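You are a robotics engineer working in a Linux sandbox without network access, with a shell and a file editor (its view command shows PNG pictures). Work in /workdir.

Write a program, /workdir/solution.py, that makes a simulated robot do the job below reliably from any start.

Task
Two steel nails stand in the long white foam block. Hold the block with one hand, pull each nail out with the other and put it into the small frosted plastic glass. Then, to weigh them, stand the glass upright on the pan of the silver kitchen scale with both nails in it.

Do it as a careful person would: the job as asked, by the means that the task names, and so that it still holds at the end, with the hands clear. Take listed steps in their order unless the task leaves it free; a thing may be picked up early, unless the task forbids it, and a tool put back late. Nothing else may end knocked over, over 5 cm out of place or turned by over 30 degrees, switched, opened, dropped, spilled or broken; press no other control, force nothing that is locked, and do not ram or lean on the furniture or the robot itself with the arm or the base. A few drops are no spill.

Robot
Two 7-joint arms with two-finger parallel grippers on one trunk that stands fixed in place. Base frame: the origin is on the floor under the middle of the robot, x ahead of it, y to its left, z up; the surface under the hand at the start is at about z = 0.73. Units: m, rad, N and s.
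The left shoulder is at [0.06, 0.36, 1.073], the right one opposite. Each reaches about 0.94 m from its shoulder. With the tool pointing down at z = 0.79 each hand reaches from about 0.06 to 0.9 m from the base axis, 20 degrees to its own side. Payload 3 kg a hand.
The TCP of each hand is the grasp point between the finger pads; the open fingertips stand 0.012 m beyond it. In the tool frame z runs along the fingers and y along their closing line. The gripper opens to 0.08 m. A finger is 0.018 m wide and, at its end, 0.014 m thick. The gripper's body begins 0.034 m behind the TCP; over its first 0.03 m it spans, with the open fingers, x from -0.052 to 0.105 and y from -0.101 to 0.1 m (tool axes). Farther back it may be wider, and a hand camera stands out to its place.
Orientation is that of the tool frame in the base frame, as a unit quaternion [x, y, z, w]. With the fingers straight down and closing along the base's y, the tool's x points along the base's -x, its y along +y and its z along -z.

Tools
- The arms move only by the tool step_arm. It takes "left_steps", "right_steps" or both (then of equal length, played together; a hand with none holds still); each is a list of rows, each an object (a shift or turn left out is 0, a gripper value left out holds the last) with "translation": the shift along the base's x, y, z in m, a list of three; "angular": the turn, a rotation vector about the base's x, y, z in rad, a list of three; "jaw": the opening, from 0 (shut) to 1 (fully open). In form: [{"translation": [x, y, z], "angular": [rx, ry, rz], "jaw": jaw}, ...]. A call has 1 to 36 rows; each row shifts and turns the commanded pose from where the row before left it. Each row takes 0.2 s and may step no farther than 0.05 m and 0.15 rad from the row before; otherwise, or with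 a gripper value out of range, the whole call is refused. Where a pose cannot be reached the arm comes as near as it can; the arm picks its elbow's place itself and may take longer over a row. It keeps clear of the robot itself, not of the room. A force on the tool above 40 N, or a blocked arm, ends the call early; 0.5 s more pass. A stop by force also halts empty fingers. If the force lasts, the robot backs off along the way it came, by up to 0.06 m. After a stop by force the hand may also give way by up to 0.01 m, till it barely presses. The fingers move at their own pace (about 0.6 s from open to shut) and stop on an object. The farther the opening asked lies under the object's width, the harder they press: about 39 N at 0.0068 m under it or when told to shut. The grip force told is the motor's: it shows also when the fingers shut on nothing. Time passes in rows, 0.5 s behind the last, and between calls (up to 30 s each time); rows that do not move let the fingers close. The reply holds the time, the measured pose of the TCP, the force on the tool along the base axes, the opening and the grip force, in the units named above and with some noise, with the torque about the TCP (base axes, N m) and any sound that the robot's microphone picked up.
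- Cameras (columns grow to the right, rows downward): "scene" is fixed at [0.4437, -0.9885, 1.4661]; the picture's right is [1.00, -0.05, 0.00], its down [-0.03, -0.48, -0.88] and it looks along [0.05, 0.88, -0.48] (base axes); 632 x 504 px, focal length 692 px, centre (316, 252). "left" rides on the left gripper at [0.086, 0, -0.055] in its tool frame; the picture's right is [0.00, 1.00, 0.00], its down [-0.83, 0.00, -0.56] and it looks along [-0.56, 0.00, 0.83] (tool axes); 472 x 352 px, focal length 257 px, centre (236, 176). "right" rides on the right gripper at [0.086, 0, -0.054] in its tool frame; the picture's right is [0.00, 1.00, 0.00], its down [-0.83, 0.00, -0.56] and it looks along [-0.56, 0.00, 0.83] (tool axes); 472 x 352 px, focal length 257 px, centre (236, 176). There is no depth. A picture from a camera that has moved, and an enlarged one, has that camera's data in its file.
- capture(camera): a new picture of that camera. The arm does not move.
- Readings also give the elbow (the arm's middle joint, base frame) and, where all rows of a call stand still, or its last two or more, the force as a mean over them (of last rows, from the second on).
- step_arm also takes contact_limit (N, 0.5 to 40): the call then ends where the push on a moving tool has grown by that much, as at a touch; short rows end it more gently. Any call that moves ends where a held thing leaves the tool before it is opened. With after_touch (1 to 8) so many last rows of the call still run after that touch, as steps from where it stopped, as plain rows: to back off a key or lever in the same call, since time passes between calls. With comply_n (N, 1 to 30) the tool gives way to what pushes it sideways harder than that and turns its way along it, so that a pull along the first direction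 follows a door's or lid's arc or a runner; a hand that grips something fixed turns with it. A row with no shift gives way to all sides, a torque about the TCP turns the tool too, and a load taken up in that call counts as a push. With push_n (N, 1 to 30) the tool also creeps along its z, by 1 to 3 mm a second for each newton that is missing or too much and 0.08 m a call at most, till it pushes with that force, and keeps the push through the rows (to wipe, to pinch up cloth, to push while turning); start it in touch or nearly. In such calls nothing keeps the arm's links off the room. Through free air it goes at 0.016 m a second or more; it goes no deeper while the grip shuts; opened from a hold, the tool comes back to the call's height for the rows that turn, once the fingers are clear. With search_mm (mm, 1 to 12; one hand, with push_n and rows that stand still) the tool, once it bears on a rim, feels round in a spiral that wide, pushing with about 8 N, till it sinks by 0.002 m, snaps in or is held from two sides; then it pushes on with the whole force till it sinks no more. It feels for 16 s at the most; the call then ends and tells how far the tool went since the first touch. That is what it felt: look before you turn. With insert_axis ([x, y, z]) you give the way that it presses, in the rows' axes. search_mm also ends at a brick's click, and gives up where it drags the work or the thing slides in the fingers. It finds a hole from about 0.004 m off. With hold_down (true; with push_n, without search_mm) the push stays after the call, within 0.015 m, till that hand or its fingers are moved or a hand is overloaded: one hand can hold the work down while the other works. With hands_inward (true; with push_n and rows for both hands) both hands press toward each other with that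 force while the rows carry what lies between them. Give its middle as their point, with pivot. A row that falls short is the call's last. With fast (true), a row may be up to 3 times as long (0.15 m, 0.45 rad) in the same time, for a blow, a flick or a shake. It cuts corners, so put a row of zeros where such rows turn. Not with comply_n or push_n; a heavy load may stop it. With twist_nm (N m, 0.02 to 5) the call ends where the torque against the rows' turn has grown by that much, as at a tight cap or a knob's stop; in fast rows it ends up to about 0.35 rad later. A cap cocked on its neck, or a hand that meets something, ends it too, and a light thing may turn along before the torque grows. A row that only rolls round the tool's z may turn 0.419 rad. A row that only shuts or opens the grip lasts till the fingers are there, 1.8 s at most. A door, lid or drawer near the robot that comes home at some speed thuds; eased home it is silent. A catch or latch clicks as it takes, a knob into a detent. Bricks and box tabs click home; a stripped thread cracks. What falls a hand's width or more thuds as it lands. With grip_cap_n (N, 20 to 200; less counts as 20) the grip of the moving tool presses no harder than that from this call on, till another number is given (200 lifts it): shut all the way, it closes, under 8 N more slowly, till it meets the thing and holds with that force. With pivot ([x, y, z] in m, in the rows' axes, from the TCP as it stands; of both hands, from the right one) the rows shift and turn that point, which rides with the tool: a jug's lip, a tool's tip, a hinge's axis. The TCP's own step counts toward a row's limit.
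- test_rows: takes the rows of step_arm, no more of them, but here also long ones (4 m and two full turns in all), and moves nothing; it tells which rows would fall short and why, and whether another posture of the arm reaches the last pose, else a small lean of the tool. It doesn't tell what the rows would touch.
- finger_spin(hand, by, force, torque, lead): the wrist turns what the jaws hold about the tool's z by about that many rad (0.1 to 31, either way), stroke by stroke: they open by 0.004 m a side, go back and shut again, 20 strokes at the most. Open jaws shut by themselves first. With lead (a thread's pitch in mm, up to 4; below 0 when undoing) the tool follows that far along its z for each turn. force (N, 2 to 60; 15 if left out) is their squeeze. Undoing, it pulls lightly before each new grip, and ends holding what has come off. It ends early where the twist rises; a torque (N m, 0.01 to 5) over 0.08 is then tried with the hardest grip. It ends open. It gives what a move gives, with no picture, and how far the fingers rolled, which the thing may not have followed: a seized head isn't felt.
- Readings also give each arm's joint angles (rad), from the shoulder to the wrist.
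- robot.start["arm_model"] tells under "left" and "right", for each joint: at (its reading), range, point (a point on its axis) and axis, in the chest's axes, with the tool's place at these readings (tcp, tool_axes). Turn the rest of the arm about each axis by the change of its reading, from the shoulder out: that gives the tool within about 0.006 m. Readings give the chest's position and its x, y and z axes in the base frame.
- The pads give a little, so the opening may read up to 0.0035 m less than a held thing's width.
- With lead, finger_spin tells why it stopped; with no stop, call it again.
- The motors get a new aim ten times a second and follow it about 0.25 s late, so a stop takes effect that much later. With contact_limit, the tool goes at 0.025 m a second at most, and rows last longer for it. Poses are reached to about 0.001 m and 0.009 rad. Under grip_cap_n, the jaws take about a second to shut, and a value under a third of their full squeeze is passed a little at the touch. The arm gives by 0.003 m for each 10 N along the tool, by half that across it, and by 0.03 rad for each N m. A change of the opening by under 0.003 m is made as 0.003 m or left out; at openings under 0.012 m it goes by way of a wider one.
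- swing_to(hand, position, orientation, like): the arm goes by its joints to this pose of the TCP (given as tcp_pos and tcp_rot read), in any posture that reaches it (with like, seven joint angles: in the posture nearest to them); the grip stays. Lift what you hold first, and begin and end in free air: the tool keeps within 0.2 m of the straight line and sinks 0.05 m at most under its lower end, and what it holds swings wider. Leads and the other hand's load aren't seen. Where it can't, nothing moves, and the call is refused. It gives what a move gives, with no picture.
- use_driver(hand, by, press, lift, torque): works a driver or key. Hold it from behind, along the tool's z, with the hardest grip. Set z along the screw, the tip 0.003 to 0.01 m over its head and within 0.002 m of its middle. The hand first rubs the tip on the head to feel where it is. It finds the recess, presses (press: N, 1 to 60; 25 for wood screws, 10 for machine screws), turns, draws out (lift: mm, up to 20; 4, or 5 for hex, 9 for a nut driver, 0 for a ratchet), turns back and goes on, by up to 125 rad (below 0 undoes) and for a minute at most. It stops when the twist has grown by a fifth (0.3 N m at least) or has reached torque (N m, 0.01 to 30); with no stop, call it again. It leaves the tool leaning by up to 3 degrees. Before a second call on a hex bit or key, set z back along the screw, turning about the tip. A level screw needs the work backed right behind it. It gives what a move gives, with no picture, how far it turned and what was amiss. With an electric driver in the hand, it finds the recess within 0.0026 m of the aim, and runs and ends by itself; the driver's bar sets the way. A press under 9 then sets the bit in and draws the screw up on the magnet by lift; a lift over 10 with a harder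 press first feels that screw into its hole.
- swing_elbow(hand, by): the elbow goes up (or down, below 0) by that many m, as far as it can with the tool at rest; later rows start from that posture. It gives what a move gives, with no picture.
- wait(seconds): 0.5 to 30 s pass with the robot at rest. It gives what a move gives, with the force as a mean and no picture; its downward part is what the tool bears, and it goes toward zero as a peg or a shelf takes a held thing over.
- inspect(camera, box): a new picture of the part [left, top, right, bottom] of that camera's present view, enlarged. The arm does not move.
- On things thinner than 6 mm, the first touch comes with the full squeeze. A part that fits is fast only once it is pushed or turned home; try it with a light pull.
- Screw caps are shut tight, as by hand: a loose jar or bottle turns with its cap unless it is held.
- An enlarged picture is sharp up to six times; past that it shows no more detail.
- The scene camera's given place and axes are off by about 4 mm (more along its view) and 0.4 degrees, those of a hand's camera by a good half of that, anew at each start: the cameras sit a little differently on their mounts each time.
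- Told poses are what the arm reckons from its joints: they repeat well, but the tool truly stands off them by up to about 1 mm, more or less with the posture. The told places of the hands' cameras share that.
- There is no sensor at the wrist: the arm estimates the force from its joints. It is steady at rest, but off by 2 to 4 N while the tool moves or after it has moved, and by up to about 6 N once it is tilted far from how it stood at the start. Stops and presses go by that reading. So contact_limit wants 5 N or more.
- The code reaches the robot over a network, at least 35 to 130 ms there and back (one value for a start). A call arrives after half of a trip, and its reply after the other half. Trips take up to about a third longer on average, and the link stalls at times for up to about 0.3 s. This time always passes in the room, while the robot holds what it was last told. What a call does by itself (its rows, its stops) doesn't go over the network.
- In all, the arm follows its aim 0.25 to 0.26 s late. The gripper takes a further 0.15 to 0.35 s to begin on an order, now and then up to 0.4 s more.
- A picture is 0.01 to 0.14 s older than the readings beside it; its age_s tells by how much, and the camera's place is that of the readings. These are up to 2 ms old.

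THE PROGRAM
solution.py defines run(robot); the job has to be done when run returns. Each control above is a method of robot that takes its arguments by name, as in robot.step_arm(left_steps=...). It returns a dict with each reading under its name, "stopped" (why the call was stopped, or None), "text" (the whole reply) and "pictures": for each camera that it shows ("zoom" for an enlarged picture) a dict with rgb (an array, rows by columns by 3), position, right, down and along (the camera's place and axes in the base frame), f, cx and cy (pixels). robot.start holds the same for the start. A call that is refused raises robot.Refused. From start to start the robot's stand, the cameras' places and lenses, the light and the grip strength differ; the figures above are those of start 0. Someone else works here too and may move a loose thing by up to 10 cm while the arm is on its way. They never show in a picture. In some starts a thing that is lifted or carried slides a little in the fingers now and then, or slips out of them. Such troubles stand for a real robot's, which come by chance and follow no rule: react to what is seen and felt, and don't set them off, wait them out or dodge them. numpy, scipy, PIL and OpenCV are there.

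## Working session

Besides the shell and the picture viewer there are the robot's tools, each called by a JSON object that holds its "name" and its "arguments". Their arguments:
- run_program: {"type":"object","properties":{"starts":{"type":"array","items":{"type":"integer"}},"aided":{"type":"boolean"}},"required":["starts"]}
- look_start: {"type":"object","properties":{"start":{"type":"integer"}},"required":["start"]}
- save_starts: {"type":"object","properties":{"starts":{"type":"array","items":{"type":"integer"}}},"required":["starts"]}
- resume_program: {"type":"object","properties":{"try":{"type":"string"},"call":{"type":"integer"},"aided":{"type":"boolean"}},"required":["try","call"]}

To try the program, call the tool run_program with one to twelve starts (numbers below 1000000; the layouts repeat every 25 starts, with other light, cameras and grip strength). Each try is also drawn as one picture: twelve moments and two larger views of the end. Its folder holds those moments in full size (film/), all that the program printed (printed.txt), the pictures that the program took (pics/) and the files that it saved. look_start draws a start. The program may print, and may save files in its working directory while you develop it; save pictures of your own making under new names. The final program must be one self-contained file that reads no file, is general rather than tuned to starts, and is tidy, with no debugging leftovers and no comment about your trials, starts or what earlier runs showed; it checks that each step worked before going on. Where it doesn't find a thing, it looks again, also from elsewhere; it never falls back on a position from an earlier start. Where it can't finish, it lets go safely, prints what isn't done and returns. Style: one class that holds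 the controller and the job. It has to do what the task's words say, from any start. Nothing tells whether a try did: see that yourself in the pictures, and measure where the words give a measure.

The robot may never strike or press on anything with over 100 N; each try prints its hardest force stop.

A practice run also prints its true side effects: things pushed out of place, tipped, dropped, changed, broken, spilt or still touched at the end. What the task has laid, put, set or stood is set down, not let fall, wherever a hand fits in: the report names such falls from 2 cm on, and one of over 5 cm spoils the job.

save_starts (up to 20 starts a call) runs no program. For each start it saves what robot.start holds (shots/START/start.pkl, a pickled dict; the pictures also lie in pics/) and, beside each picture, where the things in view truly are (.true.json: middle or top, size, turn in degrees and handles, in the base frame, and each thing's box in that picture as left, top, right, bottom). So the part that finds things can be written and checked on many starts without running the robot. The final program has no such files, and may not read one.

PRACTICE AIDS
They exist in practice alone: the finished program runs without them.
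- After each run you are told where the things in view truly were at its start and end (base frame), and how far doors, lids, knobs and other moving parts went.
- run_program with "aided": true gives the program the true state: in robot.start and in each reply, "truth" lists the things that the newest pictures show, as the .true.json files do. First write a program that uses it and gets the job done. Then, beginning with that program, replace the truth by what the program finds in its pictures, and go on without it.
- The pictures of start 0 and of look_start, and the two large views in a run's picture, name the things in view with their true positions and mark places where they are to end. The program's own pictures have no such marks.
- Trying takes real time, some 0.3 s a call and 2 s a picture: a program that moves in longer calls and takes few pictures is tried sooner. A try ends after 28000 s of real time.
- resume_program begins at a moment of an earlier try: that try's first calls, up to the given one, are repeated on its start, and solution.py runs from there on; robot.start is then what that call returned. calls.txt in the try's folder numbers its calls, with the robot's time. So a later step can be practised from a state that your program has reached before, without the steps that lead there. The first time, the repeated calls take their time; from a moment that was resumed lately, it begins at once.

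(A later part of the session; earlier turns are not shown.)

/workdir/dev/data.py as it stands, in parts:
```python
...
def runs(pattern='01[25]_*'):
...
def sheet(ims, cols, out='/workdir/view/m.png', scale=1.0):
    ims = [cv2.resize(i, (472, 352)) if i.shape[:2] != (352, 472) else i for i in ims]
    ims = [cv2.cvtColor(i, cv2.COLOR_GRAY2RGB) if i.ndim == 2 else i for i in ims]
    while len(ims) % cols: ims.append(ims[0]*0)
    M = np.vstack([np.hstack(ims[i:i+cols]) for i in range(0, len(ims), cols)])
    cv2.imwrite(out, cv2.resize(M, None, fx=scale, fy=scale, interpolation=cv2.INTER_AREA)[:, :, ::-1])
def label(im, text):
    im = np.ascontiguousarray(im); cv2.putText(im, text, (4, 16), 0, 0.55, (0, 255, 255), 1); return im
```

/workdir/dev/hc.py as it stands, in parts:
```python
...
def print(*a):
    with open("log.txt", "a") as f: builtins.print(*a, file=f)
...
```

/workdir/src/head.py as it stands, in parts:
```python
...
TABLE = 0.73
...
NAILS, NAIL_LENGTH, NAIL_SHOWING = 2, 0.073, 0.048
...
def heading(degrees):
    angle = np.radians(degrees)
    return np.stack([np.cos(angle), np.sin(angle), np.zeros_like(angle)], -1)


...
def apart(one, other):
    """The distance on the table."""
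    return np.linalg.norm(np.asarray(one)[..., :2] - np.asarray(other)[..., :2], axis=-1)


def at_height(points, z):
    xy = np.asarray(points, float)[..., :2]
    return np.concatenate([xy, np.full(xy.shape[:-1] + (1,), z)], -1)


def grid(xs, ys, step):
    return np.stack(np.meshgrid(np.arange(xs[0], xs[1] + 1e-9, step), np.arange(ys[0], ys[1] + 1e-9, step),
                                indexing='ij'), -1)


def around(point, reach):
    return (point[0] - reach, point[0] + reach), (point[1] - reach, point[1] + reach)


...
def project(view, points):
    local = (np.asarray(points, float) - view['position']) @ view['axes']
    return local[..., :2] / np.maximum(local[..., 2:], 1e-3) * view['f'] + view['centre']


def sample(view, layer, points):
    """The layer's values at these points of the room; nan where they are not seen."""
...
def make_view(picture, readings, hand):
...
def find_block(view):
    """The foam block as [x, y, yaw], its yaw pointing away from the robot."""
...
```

```bash
cd /workdir; cat src/job.py
```

```text
# ------------------------------------------------------------------------------------------------- poses

TRIES = 4
FREE_AIR, TURNING_AIR = 0.90, 0.95
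NAIL_GRIP, NAIL_RELEASE = BLOCK_TOP + 0.036, GLASS_HEIGHT + 0.015
NAIL_HANG = NAIL_GRIP - (BLOCK_TOP + NAIL_SHOWING - NAIL_LENGTH)
GLASS_GRIP = 0.053
MOST_LEAN = 45


def parked(hand):
    return pose_at((0.5, 0.34 * SIDE[hand]), 1.03, 0, 0)


def survey_pose(hand, x, y, yaw, lean, distance):
    return viewpoint((x, y * SIDE[hand]), TABLE + 0.03, yaw * SIDE[hand], lean, distance)


def least_lean(hand, point):
    """How far the fingers have to lean outwards for the arm to reach the point."""
    leans = np.arange(0, 91, 5)
    reach = 0.704 + 0.207 * np.sin(np.radians(leans)) + 0.088 * np.cos(np.radians(leans))
    enough = leans[reach >= apart(point, SHOULDER[hand])]
    return enough[0] if len(enough) else 90


def reversed_yaw(hand, point, swing=0):
    """The heading that puts the hand's camera on the far side, away from the other hand and the robot."""
    return bearing(SHOULDER[hand], point) - SIDE[hand] * (180 + swing)


def side_of(block, point):
    return 'left' if wrap(bearing(block, point) - block[2]) > 0 else 'right'


def beside(block, hand, distance):
    return laid_on(block, (0, SIDE[hand] * distance))


def block_moved(old, new):
    ends = [(-BLOCK[0] / 2, 0), (BLOCK[0] / 2, 0)]
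    return apart(laid_on(old, ends), laid_on(new, ends)).max() > 0.008


def gap_between(balls, others):
    return (np.linalg.norm(balls[:, None, :3] - others[:, :3], axis=-1) - balls[:, 3:] - others[:, 3]).min()


def over_block(block, pose):
    """Whether the open hand, at this pose, would come down on the block."""
    body = np.vstack([at_height(grid((-0.052, 0.105), (-0.03, 0.03), 0.01), -0.034).reshape(-1, 3),
                      at_height(grid((-0.035, 0.035), (-0.1, 0.1), 0.01), -0.034).reshape(-1, 3)])
    points = pose[:3] + body @ tool_axes(pose).T
    offsets = (points[:, :2] - block[:2]) @ heading(block[2] + np.array([0, 90]))[:, :2].T
    return ((abs(offsets) < np.divide(BLOCK[:2], 2) + 0.008).all(1) & (points[:, 2] < BLOCK_TOP + 0.005)).any()


class NailWeighing:
    """The controller and the job."""

    def __init__(self, robot):
        self.robot = robot
        self.readings = dict(robot.start)
        self.heard = ''
        self.puller, self.holder = 'right', 'left'
        self.block = self.glass = self.pan = None
        self.glass_floor = TABLE
        self.nails = []
        self.pulled = self.in_glass = 0
        self.holding = self.weighed = False

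    # ---------------------------------------------------------------------------------------- controller

    def call(self, control, **arguments):
        reply = getattr(self.robot, control)(**arguments)
        self.readings.update(reply)
        self.heard += ' '.join(line for line in reply['text'].splitlines() if 'heard' in line)
        return reply

    def pose(self, hand):
        tcp, axes = self.readings[hand + '_tcp_pos'], read_axes(self.readings, hand)
        middle = bearing(SHOULDER[hand], tcp) - 45 * SIDE[hand]
        yaw, lean = np.degrees([np.arctan2(-axes[0, 1], axes[1, 1]), np.arctan2(-axes[2, 0], -axes[2, 2])])
        return pose_at(tcp, tcp[2], middle + wrap(yaw - middle), lean)

    def width(self, hand):
        return self.readings[hand + '_gripper_width']

    def squeeze(self, hand):
        return self.readings[hand + '_grip_force']

    def rows(self, hand, way, step):
        here, axes = self.pose(hand), read_axes(self.readings, hand)
        rows = []
        for there in way:
            count = int(max(np.linalg.norm((there - here)[:3]) / step, np.linalg.norm((there - here)[3:]) / 7.5)) + 1
            for between in np.linspace(here, there, count + 1)[1:]:
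                turn = Rotation.from_matrix(tool_axes(between) @ axes.T).as_rotvec()
                turn *= min(1, 0.145 / (np.linalg.norm(turn) + 1e-9))
                axes = Rotation.from_rotvec(turn).as_matrix() @ axes
                rows.append({'translation': ((there - here)[:3] / count).tolist(), 'angular': turn.tolist()})
            here = there
        return rows

    def reaches(self, hand, *way):
        rows = self.rows(hand, way, 0.045)
        if len(rows) > 36:
            return least_lean(hand, way[-1]) <= abs(way[-1][4])
        return 'every row is in reach' in self.robot.test_rows(**{hand + '_steps': rows})['text']

    def move(self, hand, goal, step=0.04, jaw=None, **limits):
        """Go straight to a pose and tell whether the hand got there."""
        for _ in range(2 * TRIES):
            rows = self.rows(hand, [goal], step)
            if jaw is not None:
                rows[0]['jaw'] = jaw / OPEN
            stopped = self.call('step_arm', **{hand + '_steps': rows[:36]}, **limits)['stopped']
            if stopped and 'left the tool' not in stopped:
                return False
            if stopped and hand in stopped and not (self.holding and hand == self.holder):
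                return False
            if not stopped and len(rows) <= 36:
                break
        miss = self.pose(hand) - goal
        return np.linalg.norm(miss[:3]) < 0.005 and abs(miss[3:]).max() < 4

    def move_to_height(self, hand, z, step=0.02, **options):
        here = self.pose(hand)
        return self.move(hand, pose_at(here, z, *here[3:]), step, **options)

    def travel(self, hand, goal, **options):
        """Go to a pose by way of the free air above the work."""
        here = self.pose(hand)
        level = TURNING_AIR if abs(goal[3] - here[3]) > 60 else FREE_AIR
        if here[2] < level - 0.005 and not self.move_to_height(hand, level):
            return False
        if goal[2] < level - 0.005 and not self.move(hand, pose_at(goal, level, *goal[3:]), **options):
            return False
        return self.move(hand, goal, **options)

    def park(self, hand):
        here = self.pose(hand)
        if abs(here[3]) > 100:
            self.travel(hand, pose_at(parked(hand), parked(hand)[2], reversed_yaw(hand, parked(hand), -30), 0))
        elif not self.travel(hand, parked(hand)):
            raise RuntimeError(f'the {hand} hand could not get out of the way')

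    def jaw(self, hand, opening):
        self.call('step_arm', **{hand + '_steps': [{'jaw': opening / OPEN}] * 4})

    def look(self, hand):
        return make_view(self.call('capture', camera=hand)['pictures'][hand], self.readings, hand)

    def magnify(self, hand, view, point, radius):
        """An enlarged view of what lies round a point of the present view."""
        size = np.array(view['grey'].shape[::-1])
        half = size * min(radius / pixel_size(view, point) / size[1], 0.5)
        middle = np.clip(project(view, point), half, size - half)
        box = np.append(middle - half, middle + half).astype(int).tolist()
        return make_view(self.call('inspect', camera=hand, box=box)['pictures']['zoom'], self.readings, hand)

    # ------------------------------------------------------------------------------------------- looking

    def first_sight(self, find, stations):
        """Look from one (hand, pose) after the other till the thing is found."""
        for hand, pose in stations:
            there = abs((self.pose(hand) - pose) / (0.005, 0.005, 0.005, 3, 3)).max() < 1
            if there or self.reaches(hand, pose) and self.travel(hand, pose):
                found = find(self.look(hand))
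                if found is not None:
                    return found
        return None

    def search_bench(self, name, find, hands, near_first=False):
        far = [(0.72, 0.12, -10, -5, 0.40), (0.72, 0.34, 0, -5, 0.42)]
        near = [(0.43, 0.02, -85, 15, 0.48), (0.48, 0.25, 0, -15, 0.42)]
        for spot in near + far if near_first else far + near:
            for hand in hands:
                found = self.first_sight(find, [(hand, survey_pose(hand, *spot))])
                if found is not None:
                    return found
                if len(hands) > 1:
                    self.park(hand)
        raise RuntimeError(f'the {name} was not found')

    def stations_over(self, hand, place):
        """Poses for a wider look at a place from above, with the hand turned as it is."""
        yaw, lean = self.pose(hand)[3], -max(least_lean(hand, place), 15)
        return [(hand, viewpoint(np.add(place[:2], shift), TABLE, yaw, lean, 0.33))
                for shift in ((0, 0), (0.05, 0), (0, -0.07 * SIDE[self.holder]), (0.05, 0.05 * SIDE[self.holder]))]

    def glass_is_still_there(self, hand):
        """Look at the glass again and tell whether it stands where the hand was aiming."""
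        aimed_at, pose = self.glass, self.pose(hand)

        def find(view):
            return find_glass(view, self.glass_floor, around(aimed_at, 0.16))

        glass = self.first_sight(find, [(hand, pose)] + self.stations_over(hand, aimed_at))
        if glass is None:
            raise RuntimeError('the glass was lost from sight')
        self.glass = glass
        return apart(glass, aimed_at) < 0.006 and abs(self.pose(hand) - pose)[:3].max() < 0.005

    def count_nails_in_glass(self, hand, expected):
        """Look straight down into the glass, and from two sides too if nails seem to be missing."""
        most = 0
        for across in (0, 0.03, -0.03):
            yaw = reversed_yaw(hand, self.glass)
            rim = at_height(self.glass, self.glass_floor + GLASS_HEIGHT)
            pose = viewpoint(rim + across * heading(yaw + 90), rim[2], yaw, -34, 0.2)
            if self.travel(hand, pose, jaw=OPEN):
                self.glass_is_still_there(hand)
                view = self.magnify(hand, self.look(hand), at_height(self.glass, rim[2]), 0.05)
                glass = find_glass(view, self.glass_floor, around(self.glass, 0.045))
                most = max(most, count_nails(view, self.glass if glass is None else glass, self.glass_floor))
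            if most >= expected:
                break
        return most

    def watch_stations(self):
        side = SIDE[self.puller]
        return [(self.puller, viewpoint(self.block, BLOCK_TOP - 0.013, self.block[2] - side * turn, 10, distance))
                for turn, distance in ((80, 0.30), (60, 0.34), (100, 0.36), (70, 0.42))]

    def watch_block(self):
        """Find the block and its nails from the side, with the puller's camera."""
        def find_nails(view):
            if not self.holding:
                block = find_block(view)
                if block is None:
                    return None
                self.block = block
            nails = find_standing_nails(view, laid_on(self.block, grid((-0.13, 0.13), (-0.02, 0.02), 0.001)))
            sightings.append(nails[:NAILS - self.pulled])
            return nails if len(nails) >= NAILS - self.pulled else None

        sightings = []
        self.first_sight(find_nails, self.watch_stations())
        if not sightings and not self.holding:
            self.park(self.puller)
            self.block = self.search_bench('foam block', find_block, (self.puller, self.holder))
            self.park(self.holder)
            self.first_sight(find_nails, self.watch_stations())
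        self.nails = sorted(max(sightings[::-1], key=len, default=[]), key=lambda nail: nail @ heading(self.block[2])[:2])

    # ---------------------------------------------------------------------------------- holding the block

    def share_work(self):
        """The hand on the glass's side pulls, unless the nails are out of its reach."""
        puller = side_of(self.block, self.glass)
        lean = {hand: max(least_lean(hand, place) for place in self.nails or [self.block]) for hand in SIDE}
        if lean[puller] > MOST_LEAN and lean[OTHER[puller]] < lean[puller]:
            puller = OTHER[puller]
        if puller != self.puller:
            self.park(self.puller)
            self.puller, self.holder = puller, OTHER[puller]
            self.watch_block()

    def hold_block(self):
        """Take the near end of the block while the other hand's camera watches that it stays put."""
        for _ in range(TRIES):
            self.watch_block()
            if not self.nails:
                return
            self.share_work()
            hand, block = self.holder, self.block
            along = heading(block[2])
            grip = pose_at(laid_on(block, (0.012 - BLOCK[0] / 2, 0)), BLOCK_TOP - 0.022, block[2], 38)
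            if (self.travel(hand, shifted(grip, 0.13 * UP - 0.07 * along), jaw=OPEN)
                    and self.move(hand, shifted(grip, 0.04 * UP - 0.035 * along)) and self.block_is_still_there()
                    and self.move(hand, grip, 0.01, contact_limit=8) and self.block_is_still_there()):
                self.jaw(hand, BLOCK[1] + 0.016)
                self.jaw(hand, BLOCK[1] - 0.008)
                self.holding = self.squeeze(hand) > 0.6
                if self.holding:
                    return
            self.release_block()
        raise RuntimeError('the foam block could not be taken hold of')

    def block_is_still_there(self):
        block = find_block(self.look(self.puller))
        return block is not None and not block_moved(self.block, block)

    def release_block(self):
        hand = self.holder
        self.jaw(hand, OPEN)
        self.holding = False
        here = self.pose(hand)
        if here[2] < FREE_AIR:
            self.move(hand, shifted(here, 0.06 * UP - 0.05 * heading(here[3])))
        self.park(hand)

    # ------------------------------------------------------------------------------------------- the nails

    def pose_over_nail(self, nail):
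        hand = self.puller
        lowest = min(max(least_lean(hand, nail), least_lean(hand, self.glass) - 10), MOST_LEAN)
        for lean in range(lowest, MOST_LEAN + 6, 5):
            for swing in (0, 15, -15):
                over = pose_at(nail, FREE_AIR + 0.005, reversed_yaw(hand, nail, swing), -lean)
                if self.reaches(hand, over, pose_at(nail, NAIL_GRIP, *over[3:])):
                    return over
        raise RuntimeError('a nail is out of reach')

    def has_nail(self):
        return 0.001 < self.width(self.puller) < 0.007 and self.squeeze(self.puller) > 5

    def pull_nail(self):
        """Pull the nearest nail straight up. Gives the lean at which it hangs plumb in the fingers."""
        hand, nail = self.puller, self.nails.pop(0)
        if abs(self.pose(hand)[3] - reversed_yaw(hand, nail)) > 45:
            self.travel(hand, pose_at(beside(self.block, hand, 0.15), TURNING_AIR, reversed_yaw(hand, nail), 0))
        over = self.pose_over_nail(nail)
        seen = self.travel(hand, over, jaw=0.036) and find_standing_nails(self.look(hand), grid(*around(nail, 0.014), 0.0005))
        if seen and self.move(hand, pose_at(seen[0], NAIL_GRIP, *over[3:]), 0.015, contact_limit=10):
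            self.jaw(hand, 0)
            if self.has_nail():
                self.loosen_nail()
                self.move_to_height(hand, FREE_AIR, 0.01)
                if self.has_nail():
                    self.pulled += 1
                    return over[4]
        self.jaw(hand, 0.036)
        self.move_to_height(hand, FREE_AIR)
        self.nails = []
        return None

    def loosen_nail(self):
        """Pull slowly till the nail pops free. If the block comes along instead, hold that tighter."""
        for _ in range(2):
            self.heard = ''
            self.move_to_height(self.puller, NAIL_GRIP + 0.008, 0.002)
            if 'pop' in self.heard or not self.has_nail():
                return
            self.move_to_height(self.puller, NAIL_GRIP + 0.001, 0.004)
            self.jaw(self.holder, max(self.width(self.holder) - 0.0031, 0.75 * BLOCK[1]))

    def pose_over_glass(self, plumb, z):
        """The first nail leans to the far side and the second to the near side, so that both can be seen."""
        hand = self.puller
        lean = min(plumb + (7 if self.in_glass else -7), -least_lean(hand, self.glass))
        yaw = reversed_yaw(hand, self.glass)
        tip = NAIL_HANG * np.sin(np.radians(lean - plumb)) * heading(yaw)[:2]
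        return pose_at(self.glass - tip / 3, z, yaw, lean)

    def holder_is_in_the_way(self, pose):
        fingers, body = hand_shape(pose[:3], tool_axes(pose), 0)
        return (side_of(self.block, pose) == self.holder
                or gap_between(body, np.vstack(arm_shape(self.readings, self.holder))) < 0)

    def put_nail_in_glass(self, plumb):
        """Lower the nail till the fingertips are just over the rim, and let it stand."""
        hand = self.puller
        for _ in range(TRIES):
            release = self.glass_floor + NAIL_RELEASE
            if self.holding and self.holder_is_in_the_way(self.pose_over_glass(plumb, release)):
                self.release_block()
            if (self.travel(hand, self.pose_over_glass(plumb, FREE_AIR)) and self.glass_is_still_there(hand)
                    and self.move(hand, self.pose_over_glass(plumb, release + 0.024), 0.02)
                    and self.glass_is_still_there(hand)
                    and self.move(hand, self.pose_over_glass(plumb, release), 0.012) and self.has_nail()):
                self.jaw(hand, 0.0125)
                self.move_to_height(hand, FREE_AIR)
                return True
            if not self.has_nail():
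                return False
        raise RuntimeError('a nail could not be brought into the glass')

    def fill_glass(self):
        for _ in range(NAILS + TRIES):
            if self.holding and not self.nails:
                self.watch_block()
            elif not self.holding:
                self.hold_block()
            if not self.nails:
                raise RuntimeError('a nail was not found')
            plumb = self.pull_nail()
            if plumb is not None:
                self.put_nail_in_glass(plumb)
                self.in_glass = self.count_nails_in_glass(self.puller, self.in_glass + 1)
            if self.pulled == NAILS:
                break
        if self.holding:
            self.release_block()

    # -------------------------------------------------------------------------------------------- weighing

    def has_glass(self):
        return self.width(self.puller) > 1.5 * GLASS_FOOT and self.squeeze(self.puller) > 2

    def pose_at_glass(self):
        hand = self.puller
        for swing in (-25, 0, -50, -75, -100, -125, 20):
            grip = pose_at(self.glass, self.glass_floor + GLASS_GRIP, reversed_yaw(hand, self.glass, swing),
                           -least_lean(hand, self.glass))
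            if not over_block(self.block, grip) and self.reaches(hand, pose_at(grip, FREE_AIR, *grip[3:]), grip):
                return grip
        raise RuntimeError('there is no room for the hand at the glass')

    def take_glass(self):
        hand = self.puller
        for _ in range(TRIES):
            _, _, z, yaw, lean = self.pose_at_glass()
            if (self.travel(hand, pose_at(self.glass, FREE_AIR, yaw, lean), jaw=OPEN) and self.glass_is_still_there(hand)
                    and self.move(hand, pose_at(self.glass, z + 0.047, yaw, lean)) and self.glass_is_still_there(hand)
                    and self.move(hand, pose_at(self.glass, z, yaw, lean), 0.012, contact_limit=8)):
                self.jaw(hand, 2 * GLASS_RADIUS + 0.004)
                self.jaw(hand, 2 * GLASS_RADIUS - 0.003)
                if self.has_glass():
                    return
                self.jaw(hand, OPEN)
        raise RuntimeError('the glass could not be taken hold of')

    def pan_is_still_there(self):
        aimed_at, pan = self.pan, find_pan(self.look(self.holder))
        self.pan = self.search_bench('scale', find_pan, [self.holder], near_first=True) if pan is None else pan
        return apart(self.pan, aimed_at) < 0.012

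    def set_down(self, hand, z):
        """Lower the hand till what it holds stands, which is expected at that height of the hand."""
        for _ in range(2):
            self.move_to_height(hand, z - 0.003, 0.003, contact_limit=5)
            if self.pose(hand)[2] < z + 0.003:
                break

    def carry_glass(self):
        hand = self.puller
        self.pan_is_still_there()
        z = PAN_TOP + GLASS_GRIP + 0.012
        if not self.move_to_height(hand, z, 0.01):
            return
        for _ in range(TRIES):
            here = self.pose(hand)
            if not self.move(hand, pose_at(self.pan, z, *here[3:]), 0.02) or not self.has_glass():
                return
            if self.pan_is_still_there():
                self.set_down(hand, PAN_TOP + GLASS_GRIP)
                self.glass, self.glass_floor = self.pose(hand)[:2], PAN_TOP
                return

    def weigh(self):
        hand = self.puller
        self.pan = self.search_bench('scale', find_pan, [self.holder], near_first=True)
        for _ in range(TRIES):
            self.take_glass()
            self.carry_glass()
            self.jaw(hand, OPEN)
            self.move_to_height(hand, FREE_AIR + 0.02)
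            self.glass_is_still_there(hand)
            self.pan_is_still_there()
            if self.glass_floor == PAN_TOP and apart(self.glass, self.pan) < 0.035:
                self.in_glass = self.count_nails_in_glass(hand, NAILS)
                self.weighed = True
                return

    # --------------------------------------------------------------------------------------------- the job

    def work(self):
        try:
            self.park(self.holder)
            self.block = self.search_bench('foam block', find_block, (self.puller, self.holder))
            self.glass = self.search_bench('glass', find_glass, (self.puller, self.holder))
            self.park(self.holder)
            self.fill_glass()
            self.weigh()
        except (RuntimeError, self.robot.Refused) as trouble:
            print(f'Stopped: {trouble}.')
        self.report()

    def report(self):
        if self.in_glass < NAILS:
            print(f'Not done: {self.in_glass} of {NAILS} nails were seen in the glass.')
        if not self.weighed:
            print('Not done: the glass does not stand on the scale.')
        if self.in_glass == NAILS and self.weighed:
            print('Done: the glass stands on the scale with both nails in it.')


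def run(robot):
    NailWeighing(robot).work()
```

```bash
cd /workdir; cat src/tail.py; cat src/x2.py; cat dev/data.py; cat dev/pics.py; cat dev/odd.sh
```

```text
# ==== development logging (not part of the final program) ====
import pickle as _pickle, sys as _sys, traceback as _tb, time as _time
np.set_printoptions(precision=4, suppress=True, linewidth=200)
_rec = []
def _log(*a):
    with open('log.txt', 'a') as f: print(*a, file=f)
def _stack():
    names = [f.name for f in _tb.extract_stack() if f.name in NailWeighing.__dict__ and f.name not in ('work', 'call')]
    return '>'.join(names[-3:])
_call = NailWeighing.call
_known = {}
def _logged(self, control, **a):
    r = _call(self, control, **a); s = self.readings
    for t in r.get('truth', []):
        o = _known.get(t['name'])
        if o and 'centre' in t and t['name'] in ('polystyrene foam block', 'kitchen scale') and apart(o['centre'], t['centre']) > 0.008: _log('   TRUE MOVE', t['name'], o['centre'], t['centre'], t.get('yaw'))
        _known[t['name']] = t
    if control in ('capture', 'inspect'):
        h = a['camera']
        _rec.append(dict(tag=_stack(), hand=h, pic=r['pictures'][h if control == 'capture' else 'zoom'], read={k: v for k, v in s.items() if k not in ('pictures', 'text')}))
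        _log(f'      pic {len(_rec)-1} {h} {_stack()}')
    else:
        h = a.get('hand') or ('left' if 'left_steps' in a else 'right')
        heard = [l for l in r['text'].split('\n') if 'heard' in l]
        p = self.pose(h)
        _log(f"{s['clock']} {h[0]} {_stack()} {p[:3].round(3)} {p[3]:.0f}/{p[4]:.0f} w {s['left_gripper_width']}/{s['right_gripper_width']} g {s['left_grip_force']}/{s['right_grip_force']} F {s[h+'_contact_force']} {(r.get('stopped') or '')[:75]} {heard or ''}")
    return r
NailWeighing.call = _logged
def _wrap(name):
    f = globals()[name]
    def g(*a, **k):
        r = f(*a, **k); _log('        ', name, np.round(r, 4).tolist() if r is not None else None); return r
    globals()[name] = g
for _n in ('find_block', 'find_pan', 'find_glass', 'find_standing_nails', 'glass_nail_scores', 'gap_between', 'find_lying_nail', 'find_lying_glass'):
    if _n in globals(): _wrap(_n)
def _wrapm(name):
    f = getattr(NailWeighing, name)
    def g(self, *a, **k):
        r = f(self, *a, **k)
        if not r: _log('   FALSE', name, *[np.round(x, 3) if isinstance(x, np.ndarray) else x for x in a])
        return r
    setattr(NailWeighing, name, g)
for _n in ('move', 'reaches', 'glass_is_still_there', 'block_is_still_there', 'pan_is_still_there'):
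    if hasattr(NailWeighing, _n): _wrapm(_n)
_run = run
def run(robot):
    try: _run(robot)
    except Exception: _log(_tb.format_exc()); print(_tb.format_exc()[-300:])
    _pickle.dump(_rec, open('rec.pkl', 'wb'))

def run(robot):
    c = NailWeighing(robot)
    rng = np.random.default_rng(int(robot.start['left_tcp_pos'][0]*1e4))
    def truth(tag):
        _log('TRUTH', tag, [(t['name'][:7], t['centre'], t.get('tilt'), t.get('yaw')) for t in c.readings['truth'] if t['name'] in ('steel nail', 'frosted plastic glass')])
    def views(place, tag):
        for d, lean in ((0.36, -34), (0.22, -34), (0.25, -10)):
            c.travel('right', viewpoint(place, TABLE, reversed_yaw('right', place), lean, d+0.04), jaw=OPEN); c.look('right'); _rec[-1]['tag'] = tag
        truth(tag)
    try:
        c.park('left'); c.block = c.search_bench('b', find_block, ('right','left')); c.glass = c.search_bench('g', find_glass, ('right','left'))
        c.hold_block()
        plumb = c.pull_nail(); c.put_nail_in_glass(plumb); c.in_glass = 1
        plumb = c.pull_nail()
        here = c.pose('right'); f = rng.choice([0, 0.3, 0.6, 0.85]); goal = here + f*(c.pose_over_glass(plumb, FREE_AIR) - here)
        rows = c.rows('right', [goal, c.pose_over_glass(plumb, FREE_AIR)], 0.02); k = max(0, int(f*len(rows))-3); rows[k]['jaw'] = 0.15
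        c.call('step_arm', right_steps=rows)
        c.release_block(); _log('f', f); views((here[:2] + c.glass)/2, 'nail')
        c.pan = c.search_bench('scale', find_pan, [c.holder], near_first=True)
        c.take_glass(); z = rng.choice([0.813, 0.813, 0.89]); c.move_to_height('right', z)
        here = c.pose('right'); rows = c.rows('right', [pose_at(c.pan, z, *here[3:])], 0.02); k = rng.integers(0, 11); rows[k]['jaw'] = 0.8
        c.call('step_arm', right_steps=rows[:k+6]); _log('z', z, 'k', k); place = c.pose('right')[:2] + [0.03, 0]
        views(place, 'glass')
    except Exception: _log(_tb.format_exc())
    _pickle.dump(_rec, open('rec.pkl', 'wb'))
import pickle, glob, json, numpy as np, cv2
def runs(pattern='01[25]_*'):
    for f in sorted(glob.glob(f'/workdir/runs/{pattern}/rec.pkl')):
        s = f.split('/')[-2]
        known = {}
        for r in pickle.load(open(f, 'rb')):
            r['run'] = s; r['nails'] = [t for t in r['read']['truth'] if t['name'] == 'steel nail']
            for t in r['read']['truth']: known[t['name']] = t
            r['known'] = dict(known)
            yield r
def starts():
    for s in range(25):
        d = pickle.load(open(f'/workdir/shots/{s}/start.pkl', 'rb'))
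        known = {}
        for c in ('scene', 'left', 'right'):
            for t in json.load(open(f'/workdir/shots/{s}/pics/000_{c}.true.json'))['things']: known[t['name']] = t
        for h in ('left', 'right'):
            yield dict(run=f's{s}', tag='start', hand=h, pic=d['pictures'][h], read=d, known=known)
def sheet(ims, cols, out='/workdir/view/m.png', scale=1.0):
    ims = [cv2.resize(i, (472, 352)) if i.shape[:2] != (352, 472) else i for i in ims]
    ims = [cv2.cvtColor(i, cv2.COLOR_GRAY2RGB) if i.ndim == 2 else i for i in ims]
    while len(ims) % cols: ims.append(ims[0]*0)
    M = np.vstack([np.hstack(ims[i:i+cols]) for i in range(0, len(ims), cols)])
    cv2.imwrite(out, cv2.resize(M, None, fx=scale, fy=scale, interpolation=cv2.INTER_AREA)[:, :, ::-1])
def label(im, text):
    im = np.ascontiguousarray(im); cv2.putText(im, text, (4, 16), 0, 0.55, (0, 255, 255), 1); return im
import sys,pickle,glob; sys.path.insert(0,'/workdir/dev')
from data import sheet,label
# usage: pics.py cols scale run:i,j,k ...
ims=[]
for a in sys.argv[3:]:
    run,idx=a.split(':'); R=pickle.load(open(glob.glob(f'/workdir/runs/{run}/rec.pkl')[0],'rb'))
    for i in (range(len(R)) if idx=='' else map(int,idx.split(','))): ims.append(label(R[i]['pic']['rgb'].copy(),f"{run[-7:]} {i} t{R[i]['read']['clock']}"))
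sheet(ims,int(sys.argv[1]),scale=float(sys.argv[2]))
for d in /workdir/runs/$1*; do echo "== $(basename $d) blocks: $(grep find_block $d/log.txt | sed 's/.*find_block//' | head -6 | tr -d '\n' | cut -c1-170)"; grep -E "FALSE|None|left the tool|thud|Trace|Error|force on|blocked" $d/log.txt | grep -v "set_down" | grep -v "0.798 .* 0.003$" | grep -v "hold_block>jaw" | cut -c1-${2:-150} | sort | uniq -c; echo "   gaps $(grep gap_between $d/log.txt | awk '{printf "%s ",$2}') scores $(grep glass_nail_scores $d/log.txt | sed -E 's/.*\[//; s/([0-9]\.[0-9]{2})[0-9]+/\1/g' | tr -d ' ' | tr '\n' ' ') pan $(grep find_pan $d/log.txt | sed 's/.*find_pan//' | tr -d '\n ')"; done
```

```bash
cd /workdir; grep -h TRUTH runs/020*/log.txt | cut -c1-260; python3 - <<'E'
import sys; sys.path.insert(0,'dev')
from data import *
for r in runs('020_start0'):
    if r['tag'] in('nail','glass'):
        print(r['tag'], [t for t in r['read']['truth'] if t['name'] in ('steel nail','frosted plastic glass')]); break
E
ls runs/017_start19; grep -n -E "carry_glass|set_down|take_glass" runs/017_start19/log.txt | cut -c1-200; cat runs/017_start19/printed.txt | head
```

```text
TRUTH nail [('frosted', [0.749, -0.05, 0.763], 0, 90.0), ('steel n', [0.735, -0.055, 0.769], 19, 147.0), ('steel n', [0.795, 0.005, 0.732], 89, -162.0)]
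TRUTH glass [('frosted', [0.606, -0.021, 0.756], 85, 89.0), ('steel n', [0.621, -0.02, 0.734], 90, 83.0), ('steel n', [0.795, 0.005, 0.732], 89, -162.0)]
TRUTH nail [('frosted', [0.75, -0.1, 0.763], 0, 90.0), ('steel n', [0.782, -0.015, 0.732], 89, -59.0), ('steel n', [0.736, -0.104, 0.768], 21, 164.0)]
TRUTH glass [('frosted', [0.615, -0.097, 0.756], 85, 108.0), ('steel n', [0.734, -0.067, 0.732], 89, 86.0), ('steel n', [0.782, -0.015, 0.732], 89, -59.0)]
TRUTH nail [('frosted', [0.749, 0.0, 0.763], 0, 90.0), ('steel n', [0.735, -0.006, 0.769], 19, 172.0), ('steel n', [0.825, 0.077, 0.732], 89, -103.0)]
TRUTH glass [('frosted', [0.58, 0.035, 0.763], 0, 89.0), ('steel n', [0.566, 0.03, 0.769], 18, 142.0), ('steel n', [0.825, 0.077, 0.732], 89, -103.0)]
TRUTH nail [('frosted', [0.749, -0.05, 0.763], 0, 90.0), ('steel n', [0.735, -0.051, 0.768], 20, 168.0), ('steel n', [0.813, 0.0, 0.732], 89, 33.0)]
TRUTH glass [('frosted', [0.61, -0.012, 0.756], 85, 90.0), ('steel n', [0.635, -0.013, 0.734], 90, -93.0)]
TRUTH nail [('frosted', [0.75, -0.1, 0.763], 0, 90.0), ('steel n', [0.805, -0.049, 0.732], 89, -144.0), ('steel n', [0.737, -0.102, 0.768], 22, 163.0)]
TRUTH glass [('frosted', [0.731, -0.093, 0.763], 0, 90.0), ('steel n', [0.751, -0.09, 0.77], 8, 158.0), ('steel n', [0.805, -0.049, 0.732], 89, -144.0)]
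TRUTH nail [('frosted', [0.75, 0.0, 0.763], 0, 90.0), ('steel n', [0.737, -0.005, 0.768], 21, 173.0), ('steel n', [0.733, 0.111, 0.732], 89, 82.0)]
TRUTH glass [('frosted', [0.537, 0.044, 0.781], 0, 89.0), ('steel n', [0.527, 0.035, 0.786], 21, 171.0), ('steel n', [0.733, 0.111, 0.732], 89, 82.0)]
TRUTH nail [('frosted', [0.749, -0.05, 0.763], 0, 90.0), ('steel n', [0.735, -0.055, 0.769], 19, 158.0), ('steel n', [0.768, 0.022, 0.732], 89, 163.0)]
TRUTH glass [('frosted', [0.73, -0.044, 0.763], 0, 90.0), ('steel n', [0.736, -0.053, 0.767], 26, 178.0), ('steel n', [0.768, 0.022, 0.732], 89, 163.0)]
TRUTH nail [('frosted', [0.749, -0.1, 0.763], 0, 90.0), ('steel n', [0.796, 0.056, 0.833], 0, -175.0), ('steel n', [0.737, -0.105, 0.768], 22, 171.0)]
TRUTH glass [('frosted', [0.645, -0.074, 0.763], 0, 101.0), ('steel n', [0.648, -0.074, 0.764], 36, -90.0), ('steel n', [0.796, 0.056, 0.833], 0, -175.0)]
nail [{'name': 'frosted plastic glass', 'centre': [0.749, -0.05, 0.763], 'size': [0.058, 0.058, 0.066], 'yaw': 90.0, 'tilt': 0, 'foot_top_z': [0.73, 0.796]}, {'name': 'steel nail', 'centre': [0.735, -0.055, 0.769], 'size': [0.005, 0.005, 0.073], 'yaw': 147.0, 'tilt': 19, 'foot_top_z': [0.733, 0.804]}, {'name': 'steel nail', 'centre': [0.795, 0.005, 0.732], 'size': [0.005, 0.005, 0.073], 'yaw': -162.0, 'tilt': 89, 'foot_top_z': [0.728, 0.736]}]
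calls.txt
film
film.png
log.txt
pics
printed.txt
rec.pkl
solution.py
80:71.8 r take_glass>travel>move [ 0.751 -0.001  0.9  ] 182/-0 w 0.0797/0.0797 g 0.0/0.1 F [1.1, 0.2, 1.7]  
83:72.9 r weigh>take_glass>move [ 0.752 -0.001  0.83 ] 183/-0 w 0.0797/0.0797 g 0.0/0.1 F [1.7, 0.7, 1.2]  
86:75.5 r weigh>take_glass>move [ 0.751 -0.     0.784] 183/0 w 0.0797/0.0797 g 0.1/0.1 F [0.4, 1.2, 1.0]  
87:77.0 r weigh>take_glass>jaw [ 0.752 -0.     0.785] 182/0 w 0.0797/0.0597 g 0.1/0.1 F [0.5, 1.4, 3.6]  
88:78.8 r weigh>take_glass>jaw [ 0.751 -0.001  0.785] 182/0 w 0.0797/0.0556 g 0.1/6.8 F [1.1, 2.0, 3.5]  
89:      pic 20 left carry_glass>pan_is_still_there>look
91:80.1 r carry_glass>move_to_height>move [ 0.75 -0.    0.81] 182/0 w 0.0797/0.0562 g 0.0/0.2 F [-1.0, 0.9, 0.1]  
92:84.3 r weigh>carry_glass>move [0.41  0.073 0.814] 182/0 w 0.0797/0.0556 g 0.0/6.5 F [0.4, 0.1, -0.1]  
93:      pic 21 left carry_glass>pan_is_still_there>look
95:86.4 r set_down>move_to_height>move [0.411 0.073 0.801] 182/0 w 0.0797/0.0554 g 0.1/6.7 F [0.1, 0.7, 0.7] stopped in row 6 (right hand): the force on the tool changed by as much as  
Done: the glass stands on the scale with both nails in it.
```

```bash
cd /workdir; grep -n "pic " runs/017_start19/log.txt | tail -14; python3 dev/pics.py 3 1.0 017_start19:15,16,17,18,19,20
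```

```text
61:      pic 13 right glass_is_still_there>first_sight>look
67:      pic 14 right glass_is_still_there>first_sight>look
69:      pic 15 right fill_glass>count_nails_in_glass>look
70:      pic 16 right fill_glass>count_nails_in_glass>magnify
78:      pic 17 left search_bench>first_sight>look
81:      pic 18 right glass_is_still_there>first_sight>look
84:      pic 19 right glass_is_still_there>first_sight>look
89:      pic 20 left carry_glass>pan_is_still_there>look
93:      pic 21 left carry_glass>pan_is_still_there>look
99:      pic 22 right glass_is_still_there>first_sight>look
101:      pic 23 left weigh>pan_is_still_there>look
104:      pic 24 right glass_is_still_there>first_sight>look
106:      pic 25 right weigh>count_nails_in_glass>look
107:      pic 26 right weigh>count_nails_in_glass>magnify
```

View /workdir/view/m.png

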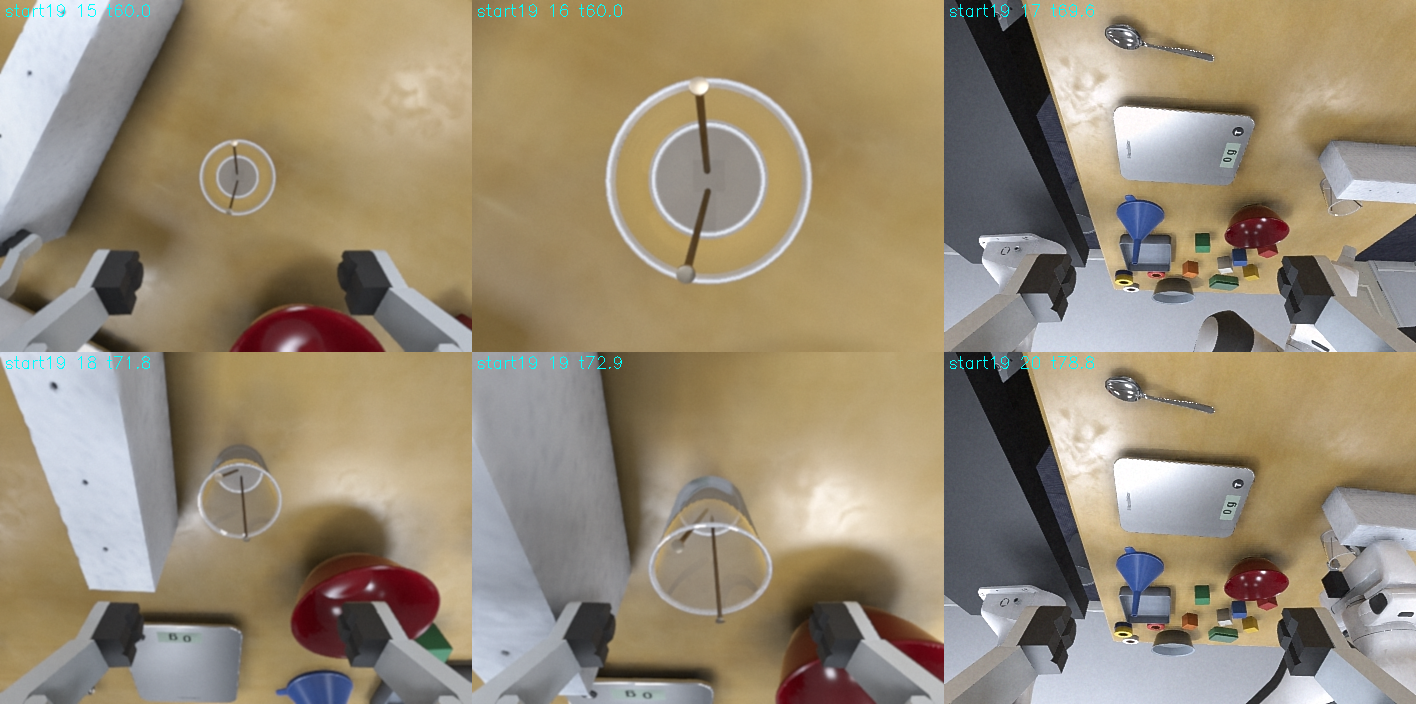

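```bash
cd /workdir; cat > dev/t9.py <<'E'
import sys,time; sys.path.insert(0,'dev'); sys.path.insert(0,'src')
from data import *
import head as H
np.set_printoptions(precision=3,suppress=True)
for f in sorted(glob.glob('runs/01[67]_*/rec.pkl')):
    R=pickle.load(open(f,'rb')); out=[]
    for i,r in enumerate(R):
        z=r['read'][r['hand']+'_tcp_pos'][2]
        if 15<i<21 and r['hand']=='right' and 'glass_is_still' in r['tag'] and z>0.89:
            v=H.make_view(r['pic'],r['read'],r['hand']); t=time.time(); b=H.find_block(v); out.append((i,b,round(time.time()-t,2)))
    print(f[5:16],out)
E
python3 dev/t9.py
python3 - <<'E'
import sys; sys.path.insert(0,'dev'); sys.path.insert(0,'src')
from data import *
import head as H
ims=[]
for r in runs('020_start[0-6]'):
    if r['tag']=='nail' and 0.94<r['pic']['position'][2]<1.0 and r['pic']['along'][2]<-0.99:
        v=H.make_view(r['pic'],r['read'],r['hand'])
        for n in r['nails']:
            if n['tilt']>80:
                p=H.project(v,n['centre']).astype(int); im=cv2.getRectSubPix(r['pic']['rgb'],(118,88),tuple(map(float,p)))
                ims.append(label(cv2.resize(im,(472,352),interpolation=cv2.INTER_CUBIC),r['run']))
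sheet(ims,4,scale=0.7)
E
```

```text
016_start13 [(19, None, 0.18)]
017_start14 [(18, None, 0.15)]
017_start15 [(18, None, 0.17)]
017_start16 [(18, None, 0.16)]
017_start17 [(18, None, 0.16)]
017_start18 [(18, None, 0.16)]
017_start19 [(18, array([ 0.824,  0.082, -1.1  ]), 0.13)]
017_start20 [(18, None, 0.17)]
017_start21 [(19, None, 0.16)]
017_start22 [(18, None, 0.17)]
017_start23 [(18, None, 0.17)]
017_start24 [(18, None, 0.17)]
017_start25 [(18, None, 0.16)]
```

View /workdir/view/m.png

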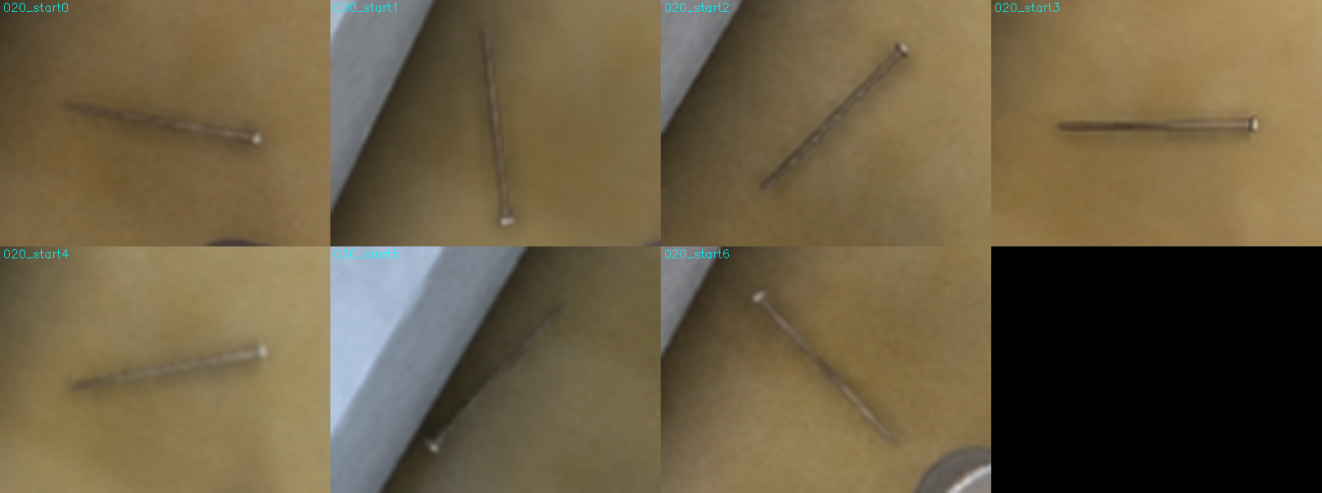

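```bash
cd /workdir; cat > dev/t10.py <<'E'
import sys,time; sys.path.insert(0,'dev'); sys.path.insert(0,'src')
from data import *
import head as H
from head import *
from scipy.ndimage import median_filter
np.set_printoptions(precision=3,suppress=True,linewidth=200)
def best_match(plan, step, size, kernel_of, yaws):
    cell = grid(*around((0, 0), step * np.ceil(size / step)), step)
    scores = np.array([cv2.filter2D(plan.astype(np.float32), -1, kernel_of(cell @ heading(yaw)[:2], cell @ heading(yaw + 90)[:2]).astype(np.float32), borderType=cv2.BORDER_CONSTANT) for yaw in yaws])
    return scores.max(0), np.asarray(yaws)[scores.argmax(0)]
def find_lying_nail(view, floor, region, dbg=None):
    step = 0.001
    places = grid(*region, step)
    detail = 0
    for layer, w in (('grey',1), ('blue',1)):
        plan = sample(view, layer, at_height(places, floor + 0.002))
        plain = median_filter(np.nan_to_num(plan), 9)
        detail = np.maximum(detail, np.nan_to_num(abs(plan - plain)))
    detail = cv2.dilate(np.clip(detail / FULL, 0, 1).astype(np.float32), np.ones((2,2)))
    def kernel(along, across):
        on = (abs(along) < NAIL_LENGTH / 2) & (abs(across) < 0.0012)
        flanks = (abs(along) < NAIL_LENGTH / 2) & (abs(abs(across) - 0.006) < 0.0015)
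        ends = (abs(abs(along) - NAIL_LENGTH / 2 - 0.009) < 0.006) & (abs(across) < 0.0012)
        return on / on.sum() - flanks / flanks.sum() - ends / ends.sum()
    score, yaw = best_match(detail, step, 0.053, kernel, range(0, 180, 3))
    out=[]
    for _ in range(3):
        peak = np.unravel_index(score.argmax(), score.shape)
        out.append((score[peak], np.append(places[peak], yaw[peak])))
        score[apart(places, places[peak]) < 0.04] = -9
    if dbg is not None: dbg.append((detail*255).astype(np.uint8))
    return out
FULL=float(sys.argv[1]); ims=[]
for r in runs('020_start[0-7]'):
    if r['tag'] in ('nail','glass') :
        v=make_view(r['pic'],r['read'],r['hand']); d=[]
        g=r['known']['frosted plastic glass']['centre']
        t=time.time(); out=find_lying_nail(v,TABLE,((0.5,0.9),(g[1]-0.15,g[1]+0.2)),d); t=time.time()-t
        s=''
        for sc,n in out:
            e=[np.round(1000*(n[:2]-x['centre'][:2])).astype(int) for x in r['nails'] if x['tilt']>80 and apart(n,x['centre'])<0.02]
            s+=f" {sc:.2f}{'T'+str(e[0]) if e else 'f'+str(n[:2])}"
        print(r['run'][4:],r['tag'],f"h{v['position'][2]-TABLE:.2f}",s)
        if r['tag']=='nail' and r['pic']['along'][2]<-0.99: ims.append(label(cv2.cvtColor(d[0],cv2.COLOR_GRAY2RGB),r['run']))
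print(t); sheet(ims[:12],4,scale=0.7)
E
python3 dev/t10.py 0.06
```

```text
start0 nail h0.40  0.48f[ 0.622 -0.199] 0.47f[0.538 0.033] 0.44f[0.56  0.074]
start0 nail h0.26  0.41f[0.862 0.078] 0.39f[0.697 0.076] 0.36T[-1  4]
start0 nail h0.27  0.53T[1 1] 0.44f[ 0.559 -0.171] 0.42f[0.897 0.12 ]
start0 glass h0.40  0.64f[0.793 0.007] 0.48f[0.791 0.076] 0.35f[0.545 0.013]
start0 glass h0.26  0.42f[ 0.641 -0.051] 0.31f[ 0.679 -0.122] 0.31f[0.668 0.061]
start0 glass h0.27  0.39f[ 0.679 -0.14 ] 0.35f[ 0.541 -0.033] 0.35f[ 0.652 -0.045]
start1 nail h0.40  0.48f[ 0.537 -0.012] 0.43T[0 3] 0.42f[0.654 0.024]
start1 nail h0.26  0.55f[0.694 0.024] 0.52T[-1  1] 0.51f[0.861 0.022]
start1 nail h0.26  0.58T[0 1] 0.56f[0.855 0.099] 0.51f[0.656 0.099]
start1 glass h0.40  0.72T[2 1] 0.63T[-6 -2] 0.45f[ 0.545 -0.075]
start1 glass h0.26  0.46f[0.67  0.015] 0.45f[ 0.546 -0.073] 0.44f[0.615 0.06 ]
start1 glass h0.26  0.44f[ 0.541 -0.074] 0.43f[ 0.728 -0.136] 0.40f[ 0.659 -0.134]
start2 nail h0.40  0.55T[5 1] 0.41f[ 0.578 -0.118] 0.38f[0.637 0.124]
start2 nail h0.26  0.42f[0.863 0.125] 0.41f[ 0.706 -0.088] 0.38f[0.701 0.123]
start2 nail h0.26  0.65f[0.519 0.05 ] 0.47f[ 0.604 -0.12 ] 0.46T[5 1]
start2 glass h0.40  0.57f[0.832 0.078] 0.47f[0.816 0.127] 0.46f[0.545 0.024]
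start2 glass h0.26  0.42f[0.693 0.112] 0.42f[0.649 0.125] 0.36f[ 0.698 -0.092]
start2 glass h0.26  0.44f[ 0.723 -0.08 ] 0.36f[ 0.642 -0.113] 0.34f[0.614 0.164]
start3 nail h0.40  0.57T[0 0] 0.39f[ 0.573 -0.164] 0.37f[ 0.626 -0.199]
start3 nail h0.26  0.53T[0 0] 0.47f[0.861 0.079] 0.45f[0.699 0.078]
start3 nail h0.27  0.55T[1 0] 0.47f[ 0.759 -0.077] 0.46f[ 0.558 -0.168]
start3 glass h0.40  0.64f[0.81 0.  ] 0.47f[0.777 0.078] 0.37f[ 0.544 -0.019]
start3 glass h0.26  0.48f[0.635 0.015] 0.41f[ 0.545 -0.022] 0.35f[ 0.672 -0.137]
start3 glass h0.27  0.48f[0.617 0.007] 0.47f[ 0.643 -0.16 ] 0.42f[ 0.541 -0.024]
start4 nail h0.40  0.57f[ 0.539 -0.014] 0.50f[0.654 0.024] 0.47f[ 0.616 -0.249]
start4 nail h0.26  0.51f[0.702 0.024] 0.48f[0.868 0.023] 0.43T[1 0]
start4 nail h0.26  0.55T[2 1] 0.50f[0.864 0.099] 0.50f[0.655 0.023]
start4 glass h0.40  0.58f[ 0.541 -0.061] 0.56f[0.542 0.01 ] 0.49f[0.862 0.023]
start4 glass h0.26  0.60T[ 1 -2] 0.51f[0.776 0.023] 0.50f[ 0.823 -0.002]
start4 glass h0.27  0.50f[0.768 0.025] 0.48f[0.643 0.026] 0.42f[ 0.591 -0.235]
start5 nail h0.40  0.46f[0.541 0.064] 0.42f[ 0.576 -0.118] 0.40f[0.531 0.103]
start5 nail h0.26  0.47f[0.861 0.125] 0.33f[0.698 0.122] 0.32f[0.589 0.094]
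start5 nail h0.27  0.57f[ 0.596 -0.114] 0.49f[0.858 0.199] 0.47f[0.533 0.094]
start5 glass h0.40  0.54f[0.801 0.126] 0.31T[-6  5] 0.30f[0.554 0.005]
start5 glass h0.26  0.45f[0.674 0.115] 0.39f[ 0.674 -0.079] 0.39f[ 0.632 -0.096]
start5 glass h0.27  0.36f[ 0.688 -0.071] 0.33f[0.723 0.007] 0.32f[ 0.507 -0.037]
start6 nail h0.40  0.46f[ 0.625 -0.199] 0.39f[ 0.572 -0.168] 0.38f[0.535 0.038]
start6 nail h0.26  0.38f[0.862 0.075] 0.33f[0.7   0.074] 0.30f[ 0.661 -0.129]
start6 nail h0.26  0.53f[0.861 0.149] 0.49f[0.633 0.149] 0.48f[0.658 0.073]
start6 glass h0.40  0.40f[0.861 0.075] 0.40f[0.54  0.065] 0.39f[ 0.539 -0.026]
start6 glass h0.26  0.40f[0.822 0.051] 0.35f[0.773 0.074] 0.33f[ 0.544 -0.166]
start6 glass h0.26  0.35f[0.761 0.075] 0.34f[0.64  0.075] 0.34f[ 0.577 -0.191]
start7 nail h0.40  0.48f[ 0.54  -0.001] 0.39f[0.655 0.025] 0.38f[0.567 0.038]
start7 nail h0.26  0.49f[0.861 0.029] 0.48f[0.689 0.027] 0.32f[ 0.714 -0.136]
start7 nail h0.26  0.49f[0.728 0.078] 0.47f[0.539 0.018] 0.39f[ 0.587 -0.247]
start7 glass h0.40  0.44f[0.837 0.03 ] 0.40f[ 0.501 -0.031] 0.35f[ 0.544 -0.062]
start7 glass h0.26  0.47f[ 0.501 -0.026] 0.42f[0.694 0.027] 0.37f[0.653 0.026]
start7 glass h0.26  0.44f[ 0.798 -0.167] 0.41f[0.718 0.02 ] 0.40f[ 0.798 -0.117]
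0.5007574558258057
```

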